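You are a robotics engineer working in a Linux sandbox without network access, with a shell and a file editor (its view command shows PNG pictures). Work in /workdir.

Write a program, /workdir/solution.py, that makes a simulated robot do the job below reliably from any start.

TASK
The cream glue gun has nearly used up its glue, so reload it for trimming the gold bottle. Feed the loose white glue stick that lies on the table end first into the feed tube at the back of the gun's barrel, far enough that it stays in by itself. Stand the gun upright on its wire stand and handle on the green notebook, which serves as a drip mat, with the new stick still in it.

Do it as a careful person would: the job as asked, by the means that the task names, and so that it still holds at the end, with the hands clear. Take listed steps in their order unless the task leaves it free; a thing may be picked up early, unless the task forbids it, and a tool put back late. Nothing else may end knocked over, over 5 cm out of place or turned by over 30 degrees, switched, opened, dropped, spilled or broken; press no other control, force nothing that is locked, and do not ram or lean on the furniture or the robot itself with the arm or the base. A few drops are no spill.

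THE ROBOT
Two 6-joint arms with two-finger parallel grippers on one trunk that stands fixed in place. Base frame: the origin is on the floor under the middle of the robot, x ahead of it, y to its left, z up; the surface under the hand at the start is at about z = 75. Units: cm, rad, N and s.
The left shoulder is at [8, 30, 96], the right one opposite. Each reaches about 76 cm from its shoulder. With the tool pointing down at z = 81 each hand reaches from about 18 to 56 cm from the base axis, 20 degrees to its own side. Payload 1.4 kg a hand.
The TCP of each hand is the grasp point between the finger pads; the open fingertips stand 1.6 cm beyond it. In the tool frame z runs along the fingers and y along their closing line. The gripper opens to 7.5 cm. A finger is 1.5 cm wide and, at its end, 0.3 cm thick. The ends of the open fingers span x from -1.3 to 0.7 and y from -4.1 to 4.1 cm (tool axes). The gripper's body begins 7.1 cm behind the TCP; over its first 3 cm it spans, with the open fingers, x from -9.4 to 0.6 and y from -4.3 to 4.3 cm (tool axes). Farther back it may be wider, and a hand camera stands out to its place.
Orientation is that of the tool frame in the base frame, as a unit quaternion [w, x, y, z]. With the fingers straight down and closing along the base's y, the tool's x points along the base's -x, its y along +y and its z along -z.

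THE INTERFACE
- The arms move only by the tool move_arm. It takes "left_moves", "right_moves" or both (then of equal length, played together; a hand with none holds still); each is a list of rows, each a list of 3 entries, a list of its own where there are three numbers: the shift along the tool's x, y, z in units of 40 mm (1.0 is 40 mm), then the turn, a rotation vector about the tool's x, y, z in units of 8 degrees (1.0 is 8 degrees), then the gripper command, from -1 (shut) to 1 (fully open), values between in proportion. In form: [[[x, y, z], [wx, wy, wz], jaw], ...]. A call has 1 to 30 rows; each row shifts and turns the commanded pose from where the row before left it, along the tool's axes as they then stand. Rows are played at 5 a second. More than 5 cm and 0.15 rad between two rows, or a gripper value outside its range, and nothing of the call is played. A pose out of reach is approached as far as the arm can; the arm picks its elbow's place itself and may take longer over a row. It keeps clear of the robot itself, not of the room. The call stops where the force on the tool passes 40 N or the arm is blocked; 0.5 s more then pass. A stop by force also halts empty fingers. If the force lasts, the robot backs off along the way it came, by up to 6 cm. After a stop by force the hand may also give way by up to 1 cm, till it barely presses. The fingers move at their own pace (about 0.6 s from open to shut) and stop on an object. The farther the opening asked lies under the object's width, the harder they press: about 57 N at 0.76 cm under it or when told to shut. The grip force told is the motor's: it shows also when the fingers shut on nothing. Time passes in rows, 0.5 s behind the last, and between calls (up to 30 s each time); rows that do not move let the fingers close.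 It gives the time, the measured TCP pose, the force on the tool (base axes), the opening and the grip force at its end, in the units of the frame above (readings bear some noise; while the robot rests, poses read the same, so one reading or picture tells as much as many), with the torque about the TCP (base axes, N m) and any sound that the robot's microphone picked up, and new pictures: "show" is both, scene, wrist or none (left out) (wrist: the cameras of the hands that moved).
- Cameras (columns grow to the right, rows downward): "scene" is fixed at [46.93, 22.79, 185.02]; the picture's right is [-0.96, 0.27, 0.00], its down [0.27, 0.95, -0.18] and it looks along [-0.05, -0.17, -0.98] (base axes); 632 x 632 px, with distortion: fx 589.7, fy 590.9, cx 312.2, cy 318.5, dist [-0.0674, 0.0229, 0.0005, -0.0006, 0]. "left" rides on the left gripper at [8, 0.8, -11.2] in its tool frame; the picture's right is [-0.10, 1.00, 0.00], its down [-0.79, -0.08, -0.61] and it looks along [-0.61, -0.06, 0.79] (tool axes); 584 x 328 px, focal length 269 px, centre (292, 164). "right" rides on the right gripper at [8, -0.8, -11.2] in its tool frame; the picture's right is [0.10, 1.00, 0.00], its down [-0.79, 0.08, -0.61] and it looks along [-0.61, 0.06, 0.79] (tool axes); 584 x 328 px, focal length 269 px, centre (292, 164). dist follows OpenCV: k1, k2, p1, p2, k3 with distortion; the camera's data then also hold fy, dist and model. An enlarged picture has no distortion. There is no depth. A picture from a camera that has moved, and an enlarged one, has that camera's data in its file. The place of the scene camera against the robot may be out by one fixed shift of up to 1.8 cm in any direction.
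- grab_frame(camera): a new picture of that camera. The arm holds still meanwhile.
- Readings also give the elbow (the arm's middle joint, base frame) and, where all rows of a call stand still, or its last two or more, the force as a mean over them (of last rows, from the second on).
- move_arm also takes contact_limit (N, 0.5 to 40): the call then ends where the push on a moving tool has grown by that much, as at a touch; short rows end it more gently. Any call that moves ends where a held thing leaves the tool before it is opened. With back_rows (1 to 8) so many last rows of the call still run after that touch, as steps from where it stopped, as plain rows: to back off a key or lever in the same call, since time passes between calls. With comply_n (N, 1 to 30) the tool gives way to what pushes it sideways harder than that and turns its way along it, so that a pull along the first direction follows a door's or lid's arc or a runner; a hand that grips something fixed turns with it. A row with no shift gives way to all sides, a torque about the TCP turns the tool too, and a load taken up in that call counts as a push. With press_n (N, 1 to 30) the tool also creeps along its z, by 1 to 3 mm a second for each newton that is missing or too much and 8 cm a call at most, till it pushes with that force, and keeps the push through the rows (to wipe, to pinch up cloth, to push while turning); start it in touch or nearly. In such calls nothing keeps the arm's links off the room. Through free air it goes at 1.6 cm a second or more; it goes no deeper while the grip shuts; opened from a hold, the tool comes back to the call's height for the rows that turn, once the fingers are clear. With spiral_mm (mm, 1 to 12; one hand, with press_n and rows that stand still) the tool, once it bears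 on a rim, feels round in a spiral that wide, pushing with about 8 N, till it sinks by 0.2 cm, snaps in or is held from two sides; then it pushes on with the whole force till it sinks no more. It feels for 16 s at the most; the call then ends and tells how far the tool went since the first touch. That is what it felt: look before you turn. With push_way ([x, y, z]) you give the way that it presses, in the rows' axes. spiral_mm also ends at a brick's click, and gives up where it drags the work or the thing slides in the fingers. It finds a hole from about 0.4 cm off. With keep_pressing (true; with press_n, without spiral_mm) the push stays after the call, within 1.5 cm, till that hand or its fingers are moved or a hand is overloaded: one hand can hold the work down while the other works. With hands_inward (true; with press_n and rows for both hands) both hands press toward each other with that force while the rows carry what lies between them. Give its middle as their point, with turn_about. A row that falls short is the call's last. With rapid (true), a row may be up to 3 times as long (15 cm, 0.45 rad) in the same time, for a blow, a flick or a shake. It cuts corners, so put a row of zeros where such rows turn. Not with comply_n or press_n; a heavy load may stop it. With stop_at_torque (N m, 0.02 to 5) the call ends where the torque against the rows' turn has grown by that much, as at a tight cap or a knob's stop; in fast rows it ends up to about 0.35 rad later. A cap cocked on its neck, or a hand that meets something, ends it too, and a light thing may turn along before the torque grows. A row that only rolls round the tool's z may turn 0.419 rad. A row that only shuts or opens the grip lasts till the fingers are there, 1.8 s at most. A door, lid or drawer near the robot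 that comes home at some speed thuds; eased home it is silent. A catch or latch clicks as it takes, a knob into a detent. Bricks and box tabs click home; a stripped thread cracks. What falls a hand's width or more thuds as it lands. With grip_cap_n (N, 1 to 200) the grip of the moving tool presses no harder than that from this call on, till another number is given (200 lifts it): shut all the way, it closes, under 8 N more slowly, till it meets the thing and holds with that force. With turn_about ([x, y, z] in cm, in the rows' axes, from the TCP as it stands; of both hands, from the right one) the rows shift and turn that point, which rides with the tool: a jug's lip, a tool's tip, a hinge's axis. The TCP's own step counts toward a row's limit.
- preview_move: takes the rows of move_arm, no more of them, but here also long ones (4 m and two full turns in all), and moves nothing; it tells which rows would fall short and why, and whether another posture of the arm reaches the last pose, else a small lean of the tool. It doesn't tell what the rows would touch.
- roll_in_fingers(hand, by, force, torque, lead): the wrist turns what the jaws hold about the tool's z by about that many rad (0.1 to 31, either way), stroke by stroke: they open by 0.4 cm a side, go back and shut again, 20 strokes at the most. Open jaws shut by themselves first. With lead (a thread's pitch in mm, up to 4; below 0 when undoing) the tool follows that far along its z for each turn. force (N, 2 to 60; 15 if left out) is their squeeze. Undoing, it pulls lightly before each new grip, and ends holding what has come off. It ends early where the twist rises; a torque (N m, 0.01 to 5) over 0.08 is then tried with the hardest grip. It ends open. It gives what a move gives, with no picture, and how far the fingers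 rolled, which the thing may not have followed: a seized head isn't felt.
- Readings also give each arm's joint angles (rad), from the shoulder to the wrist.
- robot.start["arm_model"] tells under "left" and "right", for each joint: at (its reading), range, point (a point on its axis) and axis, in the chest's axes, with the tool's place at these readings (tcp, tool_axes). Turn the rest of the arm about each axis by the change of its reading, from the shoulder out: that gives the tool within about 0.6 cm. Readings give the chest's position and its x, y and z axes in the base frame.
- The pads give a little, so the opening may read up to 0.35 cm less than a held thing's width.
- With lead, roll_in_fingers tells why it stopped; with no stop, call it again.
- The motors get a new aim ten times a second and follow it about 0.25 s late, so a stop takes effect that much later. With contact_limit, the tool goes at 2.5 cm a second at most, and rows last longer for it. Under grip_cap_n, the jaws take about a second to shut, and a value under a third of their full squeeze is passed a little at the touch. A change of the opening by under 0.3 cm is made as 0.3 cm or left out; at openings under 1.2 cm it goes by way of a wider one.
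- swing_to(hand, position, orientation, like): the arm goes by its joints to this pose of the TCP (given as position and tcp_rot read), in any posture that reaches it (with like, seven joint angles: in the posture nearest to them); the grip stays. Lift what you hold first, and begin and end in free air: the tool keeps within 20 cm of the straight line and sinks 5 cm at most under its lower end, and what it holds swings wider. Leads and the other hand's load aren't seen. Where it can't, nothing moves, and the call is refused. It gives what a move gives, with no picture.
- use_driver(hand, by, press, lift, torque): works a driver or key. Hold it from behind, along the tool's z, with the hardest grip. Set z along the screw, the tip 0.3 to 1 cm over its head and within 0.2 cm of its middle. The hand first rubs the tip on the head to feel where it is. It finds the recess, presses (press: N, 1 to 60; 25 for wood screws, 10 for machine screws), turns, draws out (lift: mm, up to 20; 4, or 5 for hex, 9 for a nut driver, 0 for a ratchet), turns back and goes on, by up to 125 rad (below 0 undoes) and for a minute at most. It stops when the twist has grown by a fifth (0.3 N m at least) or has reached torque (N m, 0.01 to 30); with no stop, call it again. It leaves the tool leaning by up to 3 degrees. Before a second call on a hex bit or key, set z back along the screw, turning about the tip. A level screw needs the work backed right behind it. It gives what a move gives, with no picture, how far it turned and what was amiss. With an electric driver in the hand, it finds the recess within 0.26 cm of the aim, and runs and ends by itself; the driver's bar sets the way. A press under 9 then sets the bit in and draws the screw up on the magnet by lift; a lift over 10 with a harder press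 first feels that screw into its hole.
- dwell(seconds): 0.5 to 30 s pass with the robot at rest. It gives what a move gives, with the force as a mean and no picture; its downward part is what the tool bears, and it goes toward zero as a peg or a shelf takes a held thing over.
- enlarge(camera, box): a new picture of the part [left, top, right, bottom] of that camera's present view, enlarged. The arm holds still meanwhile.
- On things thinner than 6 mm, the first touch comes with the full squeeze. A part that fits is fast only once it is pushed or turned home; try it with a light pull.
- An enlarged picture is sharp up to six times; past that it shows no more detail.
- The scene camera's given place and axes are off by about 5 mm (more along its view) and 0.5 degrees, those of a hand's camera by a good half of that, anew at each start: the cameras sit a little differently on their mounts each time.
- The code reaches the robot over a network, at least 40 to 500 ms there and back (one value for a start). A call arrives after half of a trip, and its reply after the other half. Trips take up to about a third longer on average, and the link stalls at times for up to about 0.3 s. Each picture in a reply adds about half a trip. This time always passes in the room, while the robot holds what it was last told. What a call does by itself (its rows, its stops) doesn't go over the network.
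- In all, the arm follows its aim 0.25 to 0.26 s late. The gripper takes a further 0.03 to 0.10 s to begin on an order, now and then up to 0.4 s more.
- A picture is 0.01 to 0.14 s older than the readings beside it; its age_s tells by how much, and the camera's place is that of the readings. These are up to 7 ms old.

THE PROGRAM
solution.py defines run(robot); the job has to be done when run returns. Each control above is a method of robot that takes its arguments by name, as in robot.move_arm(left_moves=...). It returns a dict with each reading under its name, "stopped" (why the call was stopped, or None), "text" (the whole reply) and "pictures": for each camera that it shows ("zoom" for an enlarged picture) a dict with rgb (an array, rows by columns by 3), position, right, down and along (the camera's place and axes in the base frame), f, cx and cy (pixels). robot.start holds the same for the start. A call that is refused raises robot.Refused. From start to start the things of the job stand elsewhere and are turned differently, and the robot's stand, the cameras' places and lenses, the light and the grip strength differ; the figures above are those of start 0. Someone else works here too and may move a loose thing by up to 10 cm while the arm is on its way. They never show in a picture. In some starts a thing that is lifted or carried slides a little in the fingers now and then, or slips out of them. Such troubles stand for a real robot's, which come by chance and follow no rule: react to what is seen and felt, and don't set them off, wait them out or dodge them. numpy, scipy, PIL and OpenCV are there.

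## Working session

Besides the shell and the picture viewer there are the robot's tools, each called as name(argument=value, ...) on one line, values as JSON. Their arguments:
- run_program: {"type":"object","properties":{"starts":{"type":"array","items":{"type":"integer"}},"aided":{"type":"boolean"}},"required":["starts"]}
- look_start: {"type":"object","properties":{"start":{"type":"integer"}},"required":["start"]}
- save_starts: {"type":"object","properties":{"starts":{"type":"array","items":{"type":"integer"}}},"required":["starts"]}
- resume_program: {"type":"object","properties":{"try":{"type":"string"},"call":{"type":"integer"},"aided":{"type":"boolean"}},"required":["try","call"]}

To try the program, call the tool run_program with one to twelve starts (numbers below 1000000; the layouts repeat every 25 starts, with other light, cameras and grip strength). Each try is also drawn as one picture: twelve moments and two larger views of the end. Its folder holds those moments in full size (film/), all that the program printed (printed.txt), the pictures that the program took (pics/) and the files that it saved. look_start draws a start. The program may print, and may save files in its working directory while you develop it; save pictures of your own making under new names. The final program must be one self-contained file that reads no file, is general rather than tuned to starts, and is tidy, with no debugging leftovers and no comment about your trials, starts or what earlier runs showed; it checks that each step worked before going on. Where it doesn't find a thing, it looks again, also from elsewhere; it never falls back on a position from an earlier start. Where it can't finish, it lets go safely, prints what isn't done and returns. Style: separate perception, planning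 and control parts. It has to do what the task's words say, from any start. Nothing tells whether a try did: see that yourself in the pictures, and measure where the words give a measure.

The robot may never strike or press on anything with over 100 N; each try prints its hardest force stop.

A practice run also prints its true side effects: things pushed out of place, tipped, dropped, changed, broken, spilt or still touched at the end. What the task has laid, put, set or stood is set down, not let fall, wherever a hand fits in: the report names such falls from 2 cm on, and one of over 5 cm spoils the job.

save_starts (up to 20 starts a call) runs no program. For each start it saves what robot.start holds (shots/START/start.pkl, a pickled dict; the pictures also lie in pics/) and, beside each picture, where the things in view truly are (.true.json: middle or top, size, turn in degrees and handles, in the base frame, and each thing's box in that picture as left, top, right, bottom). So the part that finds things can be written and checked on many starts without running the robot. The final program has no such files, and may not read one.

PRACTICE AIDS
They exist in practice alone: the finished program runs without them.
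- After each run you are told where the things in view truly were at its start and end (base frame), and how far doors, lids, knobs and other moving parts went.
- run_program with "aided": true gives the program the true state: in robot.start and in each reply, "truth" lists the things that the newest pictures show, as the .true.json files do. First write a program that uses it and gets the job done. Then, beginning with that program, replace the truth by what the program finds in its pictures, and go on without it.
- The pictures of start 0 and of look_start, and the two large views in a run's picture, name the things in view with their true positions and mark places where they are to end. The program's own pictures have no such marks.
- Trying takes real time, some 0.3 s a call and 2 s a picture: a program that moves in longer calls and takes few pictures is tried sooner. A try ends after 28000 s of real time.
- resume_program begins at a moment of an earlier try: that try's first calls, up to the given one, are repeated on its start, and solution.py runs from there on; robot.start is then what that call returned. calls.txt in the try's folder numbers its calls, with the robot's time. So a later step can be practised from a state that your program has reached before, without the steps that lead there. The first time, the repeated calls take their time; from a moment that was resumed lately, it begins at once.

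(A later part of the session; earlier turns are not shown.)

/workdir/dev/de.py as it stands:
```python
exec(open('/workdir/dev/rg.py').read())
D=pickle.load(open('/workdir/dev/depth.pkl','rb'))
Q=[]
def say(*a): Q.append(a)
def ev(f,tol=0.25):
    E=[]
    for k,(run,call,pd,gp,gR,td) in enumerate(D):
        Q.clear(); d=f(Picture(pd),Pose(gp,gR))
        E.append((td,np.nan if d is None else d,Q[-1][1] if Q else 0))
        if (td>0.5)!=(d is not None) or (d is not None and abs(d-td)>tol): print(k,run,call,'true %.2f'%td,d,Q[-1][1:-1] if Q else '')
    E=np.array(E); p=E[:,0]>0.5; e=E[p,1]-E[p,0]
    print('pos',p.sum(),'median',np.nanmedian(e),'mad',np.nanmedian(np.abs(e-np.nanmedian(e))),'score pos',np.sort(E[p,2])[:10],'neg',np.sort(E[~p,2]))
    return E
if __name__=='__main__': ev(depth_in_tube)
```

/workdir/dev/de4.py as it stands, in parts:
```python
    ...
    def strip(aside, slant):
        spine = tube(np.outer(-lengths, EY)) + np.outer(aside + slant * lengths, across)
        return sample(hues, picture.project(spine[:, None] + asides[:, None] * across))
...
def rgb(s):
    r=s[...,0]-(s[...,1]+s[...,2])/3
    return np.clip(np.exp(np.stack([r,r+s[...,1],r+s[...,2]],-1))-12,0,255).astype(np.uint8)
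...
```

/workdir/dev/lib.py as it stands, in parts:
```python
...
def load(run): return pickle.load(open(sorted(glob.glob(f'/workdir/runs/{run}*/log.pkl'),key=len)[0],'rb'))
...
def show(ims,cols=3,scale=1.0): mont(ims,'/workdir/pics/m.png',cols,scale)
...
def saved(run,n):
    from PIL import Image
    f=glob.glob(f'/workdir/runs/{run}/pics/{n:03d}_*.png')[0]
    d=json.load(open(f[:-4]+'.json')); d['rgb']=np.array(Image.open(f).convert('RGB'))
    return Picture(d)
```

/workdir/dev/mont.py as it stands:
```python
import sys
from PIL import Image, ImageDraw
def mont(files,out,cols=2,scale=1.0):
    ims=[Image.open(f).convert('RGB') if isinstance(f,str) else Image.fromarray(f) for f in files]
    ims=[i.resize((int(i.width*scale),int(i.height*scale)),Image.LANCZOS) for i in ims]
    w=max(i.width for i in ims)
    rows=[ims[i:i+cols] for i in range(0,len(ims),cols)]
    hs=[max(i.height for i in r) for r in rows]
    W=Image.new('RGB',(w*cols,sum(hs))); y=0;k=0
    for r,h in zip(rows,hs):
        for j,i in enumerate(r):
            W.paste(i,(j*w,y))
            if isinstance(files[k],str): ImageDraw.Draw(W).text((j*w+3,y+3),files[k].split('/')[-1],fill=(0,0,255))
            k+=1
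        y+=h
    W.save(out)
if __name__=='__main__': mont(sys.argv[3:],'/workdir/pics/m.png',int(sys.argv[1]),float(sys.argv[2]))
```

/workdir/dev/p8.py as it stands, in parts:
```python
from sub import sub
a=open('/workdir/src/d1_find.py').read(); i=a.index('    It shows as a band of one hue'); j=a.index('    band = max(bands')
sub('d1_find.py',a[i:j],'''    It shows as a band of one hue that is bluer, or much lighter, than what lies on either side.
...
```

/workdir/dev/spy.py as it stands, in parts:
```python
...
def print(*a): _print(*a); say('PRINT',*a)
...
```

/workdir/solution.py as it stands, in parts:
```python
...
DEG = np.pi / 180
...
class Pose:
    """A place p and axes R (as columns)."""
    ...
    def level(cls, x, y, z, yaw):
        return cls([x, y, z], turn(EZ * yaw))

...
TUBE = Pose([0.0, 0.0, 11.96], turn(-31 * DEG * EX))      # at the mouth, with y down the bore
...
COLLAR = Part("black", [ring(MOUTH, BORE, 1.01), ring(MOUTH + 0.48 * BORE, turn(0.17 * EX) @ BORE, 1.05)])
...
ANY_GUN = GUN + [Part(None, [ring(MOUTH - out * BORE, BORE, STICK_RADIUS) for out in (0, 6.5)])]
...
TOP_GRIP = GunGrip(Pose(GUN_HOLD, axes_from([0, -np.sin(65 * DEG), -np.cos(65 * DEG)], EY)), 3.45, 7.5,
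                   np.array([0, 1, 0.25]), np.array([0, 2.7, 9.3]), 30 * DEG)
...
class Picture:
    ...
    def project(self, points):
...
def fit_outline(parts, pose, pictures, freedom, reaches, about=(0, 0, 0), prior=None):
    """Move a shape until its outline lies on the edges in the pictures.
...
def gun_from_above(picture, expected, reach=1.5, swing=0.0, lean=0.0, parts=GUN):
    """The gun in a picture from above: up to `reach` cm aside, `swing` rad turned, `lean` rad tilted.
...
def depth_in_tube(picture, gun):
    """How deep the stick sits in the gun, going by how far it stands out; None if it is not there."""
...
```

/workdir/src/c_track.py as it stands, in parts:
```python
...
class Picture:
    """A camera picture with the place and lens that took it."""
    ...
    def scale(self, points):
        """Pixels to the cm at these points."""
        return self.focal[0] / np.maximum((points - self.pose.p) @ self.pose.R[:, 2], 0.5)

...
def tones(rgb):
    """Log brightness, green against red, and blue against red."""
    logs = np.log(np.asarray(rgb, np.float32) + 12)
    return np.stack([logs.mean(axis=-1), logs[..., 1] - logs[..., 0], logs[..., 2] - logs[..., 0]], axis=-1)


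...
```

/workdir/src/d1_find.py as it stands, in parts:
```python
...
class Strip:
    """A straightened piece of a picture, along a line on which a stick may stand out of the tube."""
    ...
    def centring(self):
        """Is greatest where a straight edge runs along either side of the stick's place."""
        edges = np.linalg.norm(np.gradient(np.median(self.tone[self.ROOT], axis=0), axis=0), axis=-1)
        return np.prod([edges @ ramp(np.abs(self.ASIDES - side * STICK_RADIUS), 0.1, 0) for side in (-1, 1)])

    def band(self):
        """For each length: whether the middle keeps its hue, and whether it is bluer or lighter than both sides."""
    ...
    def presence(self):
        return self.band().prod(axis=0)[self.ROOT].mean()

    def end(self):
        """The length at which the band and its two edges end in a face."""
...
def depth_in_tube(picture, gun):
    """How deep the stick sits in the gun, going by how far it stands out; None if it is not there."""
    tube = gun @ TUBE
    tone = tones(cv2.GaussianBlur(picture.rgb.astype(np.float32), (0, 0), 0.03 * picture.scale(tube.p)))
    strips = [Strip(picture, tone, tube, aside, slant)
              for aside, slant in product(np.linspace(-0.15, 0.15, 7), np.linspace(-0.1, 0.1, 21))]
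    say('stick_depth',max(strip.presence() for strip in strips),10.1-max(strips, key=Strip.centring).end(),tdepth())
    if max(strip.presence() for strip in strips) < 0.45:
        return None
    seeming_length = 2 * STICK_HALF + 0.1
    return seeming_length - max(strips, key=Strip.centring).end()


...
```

```bash
cd /workdir && export OMP_NUM_THREADS=1 && cmp solution.py bak/solution_057.py && echo same && cat dev/de5.py | head -60 && cat > dev/u2.py <<'E'
exec(open('/workdir/dev/lib.py').read())
p0=saved('057_start445',91); p=saved('057_start445',92)
gun=Pose.level(57,-9.63,75,0)
gun=gun_from_above(p0,gun,3.0,0,0.32*12.1*DEG,ANY_GUN+[TOP_GRIP.hand]).pose
gun=fit_outline([COLLAR], gun, [p], [0.3, 0.3, 0, 0, 0, 0], (0.4, 0.2)).pose
d=depth_in_tube(p,gun); print(d)
im=p.rgb.copy()
for L,c in ((10.1-d,(255,0,0)),(6.1,(0,0,255))):
    u=p.project((gun@TUBE)(np.array([[x,-L,0] for x in(-1.2,1.2)])))
    cv2.line(im,tuple(int(v) for v in u[0]),tuple(int(v) for v in u[1]),c,1,cv2.LINE_AA)
show([im[230:560,220:460]],1,2.0)
E
python3 dev/u2.py
```

```text
same
import pickle,numpy as np
from scipy import ndimage
np.set_printoptions(precision=2,suppress=True,linewidth=200)
ramp=lambda v,a,b:np.clip((v-a)/(b-a),0,1)
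L,C=pickle.load(open('/tmp/de4.pkl','rb'))
def feats(s,c):
    h=ndimage.gaussian_filter(s,(1.5,1.5,0))*[.25,1,1]
    left,*inner,right=(h[:,i] for i in(4,14,20,26,36))
    light, green, blue = np.transpose([inner[0] - left, inner[2] - right])
    contrast = np.maximum(blue - green, light - 0.075).min(axis=1)
    own = np.median(inner, axis=0)
    unlike = np.linalg.norm(own - np.median(own[L < 4], axis=0), axis=1)
    band=ramp(contrast, 0.015, 0.045) * ramp(unlike, 0.3, 0.15)
    g=np.linalg.norm(ndimage.gaussian_filter(s,(2.5,.8,0),order=(0,1,0)),axis=-1)
    e=np.minimum(g[:,6:13].max(1),g[:,28:35].max(1))
    edge=ramp(e,.015,.04)* ramp(unlike, 0.3, 0.15)
    ga=np.linalg.norm(ndimage.gaussian_filter(s,(.8,1.2,0),order=(1,0,0)),axis=-1)
    ga=ndimage.maximum_filter1d(ga,3,axis=0)
    cap=np.mean([np.roll(ramp(ga[:,20+j],.01,.04),-int(round(c*np.sqrt(121-j*j)))) for j in range(-8,9)],axis=0)
    return band,edge,cap,e,ramp(unlike, 0.3, 0.15)
F=[feats(c[2],c[4]) for c in C]
P=[i for i,c in enumerate(C) if c[1]>.5]; N=[i for i,c in enumerate(C) if c[1]<.5 and i not in(70,95,164)]
for j in (0,1): print('presence',np.sort([F[i][j][L<5.5].mean() for i in P])[:6],np.sort([F[i][j][L<5.5].mean() for i in N])[-6:])
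print(np.sort([np.median(F[i][3][L<5.5]) for i in P])[:12], [round(float(np.median(F[i][3][(L>6.6)&(L<7.3)])),4) for i in(162,148,109,130)])
for wb,we,wc in((1,0,0),(0,1,0),(1,1,0),(1,0,.5),(1,1,.5),(1,1,1),(1,1,2),(0,1,1)):
    e=np.array([10-L[(np.cumsum(wb*(F[i][0]-.5)+we*(F[i][1]-.5))*.05+wc*F[i][2]).argmax()]-C[i][1] for i in P])
    print(wb,we,wc,'med %.2f mad %.3f'%(np.median(e),np.median(np.abs(e-np.median(e)))),[(P[i],round(float(e[i]),2)) for i in np.where(np.abs(e-np.median(e))>.25)[0]])
stick_depth 1.0 5.699999999999997 None
5.699999999999997
```

View /workdir/pics/m.png

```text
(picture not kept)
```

```bash
cd /workdir && export OMP_NUM_THREADS=1 && cat >> dev/u2.py <<'E'
tube=gun@TUBE
tone = tones(cv2.GaussianBlur(p.rgb.astype(np.float32), (0, 0), 0.03 * p.scale(tube.p)))
P=list(product(np.linspace(-0.15, 0.15, 7), np.linspace(-0.1, 0.1, 21)))
S=[Strip(p,tone,tube,a,s) for a,s in P]
c=np.array([s.centring() for s in S])
for i in np.argsort(-c)[:8]: print(np.array(P[i]),c[i],10.1-S[i].end(),S[i].presence())
s=S[c.argmax()]
print(s.LENGTHS[::6]);print(s.band()[:,::6])
E
python3 dev/u2.py; cat dev/de4.py | head -40; cat dev/de3.py | head -40; ls -la dev/depth.pkl /tmp/de4.pkl
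```

```text
stick_depth 1.0 5.699999999999997 None
5.699999999999997
[-0.15 -0.08] 0.015605533309270782 5.699999999999997 0.7044412049359553
[-0.05  0.03] 0.015184827789665444 4.149999999999995 1.0
[0.   0.02] 0.015151692538111878 4.149999999999995 1.0
[-0.1 -0.1] 0.015137417815415413 5.699999999999997 0.643039884946553
[0.   0.01] 0.014730482556970757 4.149999999999995 1.0
[-0.15  0.07] 0.014717739362517872 4.199999999999996 1.0
[-0.1   0.05] 0.014629487379211872 4.149999999999995 1.0
[0.05 0.  ] 0.014558041266235434 4.149999999999995 1.0
[1.  1.3 1.6 1.9 2.2 2.5 2.8 3.1 3.4 3.7 4.  4.3 4.6 4.9 5.2 5.5 5.8 6.1 6.4 6.7 7.  7.3 7.6 7.9 8.2 8.5 8.8 9.1 9.4 9.7]
[[1.   1.   1.   1.   1.   1.   1.   1.   1.   1.   1.   1.   0.   0.   0.   0.   0.   0.   0.   0.   0.   0.   0.   0.   0.   0.   0.   0.   0.   0.  ]
 [1.   1.   1.   1.   1.   1.   1.   1.   0.98 0.77 0.48 0.1  0.   0.   0.   0.   0.   0.   0.   0.   0.   0.   0.   0.01 0.59 0.8  0.   0.   0.01 0.  ]]
__name__='x'
exec(open('de.py').read())
def parts(picture, gun):
    tube, step = gun @ TUBE, 0.05
    lengths, asides = np.arange(1.0, 2 * STICK_HALF+.5, step), np.arange(-20, 21) * step
    hues = tones(cv2.GaussianBlur(picture.rgb.astype(np.float32), (0, 0), 0.03 * picture.scale(tube.p)))
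    across = unit(np.cross(tube.R[:, 1], tube.p - picture.pose.p))
    def strip(aside, slant):
        spine = tube(np.outer(-lengths, EY)) + np.outer(aside + slant * lengths, across)
        return sample(hues, picture.project(spine[:, None] + asides[:, None] * across))
    def rims(s):
        g=np.linalg.norm(np.gradient(np.median(s[lengths < 5],axis=0),axis=0),axis=-1)
        return (g[8:11]@[.5,1,.5])*(g[30:33]@[.5,1,.5])
    best=max(product(np.arange(-.15,.16,.05), np.arange(-0.1, 0.11, 0.01)),key=lambda a:rims(strip(*a)))
    sight=unit(tube(-6*EY)-picture.pose.p)
    return strip(*best),best,abs(sight@tube.R[:,1]),lengths
C_=[]
for k,(run,call,pd,gp,gR,td) in enumerate(D):
    s,b,c,lengths=parts(Picture(pd),Pose(gp,gR)); C_.append((k,td,s,b,c))
pickle.dump((lengths,C_),open('/tmp/de4.pkl','wb'))
P=[c for c in C_ if c[1]>.5]
print(np.array([c[3] for c in P]).T); print(np.sort([c[4] for c in P]))
def rgb(s):
    r=s[...,0]-(s[...,1]+s[...,2])/3
    return np.clip(np.exp(np.stack([r,r+s[...,1],r+s[...,2]],-1))-12,0,255).astype(np.uint8)
ims=[]
for c in P:
    im=np.ascontiguousarray(rgb(c[2]).transpose(1,0,2)); x=int((10-c[1]-1)/.05); im[:4,x]=(255,0,255); im[-4:,x]=(255,0,255)
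    cv2.putText(im,str(c[0]),(160,12),0,.35,(0,0,255)); ims.append(im)
show(ims,6,1.2)
import pickle,numpy as np
np.set_printoptions(precision=2,suppress=True,linewidth=200)
L,C=pickle.load(open('/tmp/de2.pkl','rb'))
P=[c for c in C if c[2]>.5]
print(np.sort([c[4] for c in P])[:8],np.sort([c[4] for c in C if c[2]<.5])[-10:])
for wf,ws,wb in((1,0,0),(1,1,0),(1,.5,0),(1,.5,.2),(1,.5,.5),(1,1,.5),(1,0,.5),(0,0,1)):
    e=np.array([10-L[(wf*c[5]+ws*c[6]+wb*np.cumsum(c[3]-.5)*.05).argmax()]-c[2] for c in P])
    print(wf,ws,wb,'med %.2f mad %.3f'%(np.median(e),np.median(np.abs(e-np.median(e)))),[(P[i][0],round(float(e[i]),2)) for i in np.where(np.abs(e-np.median(e))>.3)[0]])
-rw-r--r-- 1 agent agent  16944951 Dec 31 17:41 /tmp/de4.pkl
-rw-r--r-- 1 agent agent 216994043 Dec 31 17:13 dev/depth.pkl
```

```bash
cd /workdir && export OMP_NUM_THREADS=1 && cat > dev/u3.py <<'E'
exec(open('/workdir/dev/lib.py').read())
D=pickle.load(open('/workdir/dev/depth.pkl','rb'))
print(len(D))
res=[]
for k,(run,call,pd,gp,gR,td) in enumerate(D):
    if not td>.5: continue
    p=Picture(pd); tube=Pose(gp,gR)@TUBE
    tone = tones(cv2.GaussianBlur(p.rgb.astype(np.float32), (0, 0), 0.03 * p.scale(tube.p)))
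    S=[Strip(p,tone,tube,a,s) for a,s in product(np.linspace(-0.15, 0.15, 7), np.linspace(-0.1, 0.1, 21))]
    c=np.array([s.centring() for s in S]); pr=np.array([s.presence() for s in S])
    res.append([k,td,pr.max()]+[10.1-S[w.argmax()].end()-td for w in (c,c*pr,c*pr**2)])
r=np.array(res)
for j in (3,4,5):
    e=r[:,j]; print(len(e),'med %.2f mad %.3f'%(np.median(e),np.median(np.abs(e-np.median(e)))),[(int(r[i,0]),round(float(r[i,1]),1),round(float(e[i]),2)) for i in np.where(np.abs(e-np.median(e))>.3)[0]])
E
time python3 dev/u3.py
```

```text
181
117 med -0.02 mad 0.056 [(62, 4.2, -0.39), (83, 3.9, 0.31)]
117 med -0.02 mad 0.055 [(62, 4.2, -0.39), (83, 3.9, 0.31)]
117 med -0.02 mad 0.055 [(62, 4.2, -0.39), (83, 3.9, 0.31)]
real	0m15.330s
user	0m14.871s
sys	0m0.448s
```

```bash
cd /workdir && export OMP_NUM_THREADS=1 && python3 - <<'E'
f='src/d1_find.py'; t=open(f).read()
old="    return seeming_length - max(strips, key=Strip.centring).end()\n"
new="    return seeming_length - max(strips, key=lambda strip: strip.centring() * strip.presence()).end()\n"
if old in t: open(f,'w').write(t.replace(old,new))
print(new in open(f).read())
E
python3 dev/u2.py | sed -n 2p; python3 dev/final.py && cp solution.py bak/solution_058.py && rm -rf bak/src_058 && cp -r src bak/src_058 && diff bak/solution_057.py solution.py; python3 -c "import solution"
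```

```text
True
4.149999999999995
undefined set()
1956 lines
719c719
<     return seeming_length - max(strips, key=Strip.centring).end()
---
>     return seeming_length - max(strips, key=lambda strip: strip.centring() * strip.presence()).end()
```

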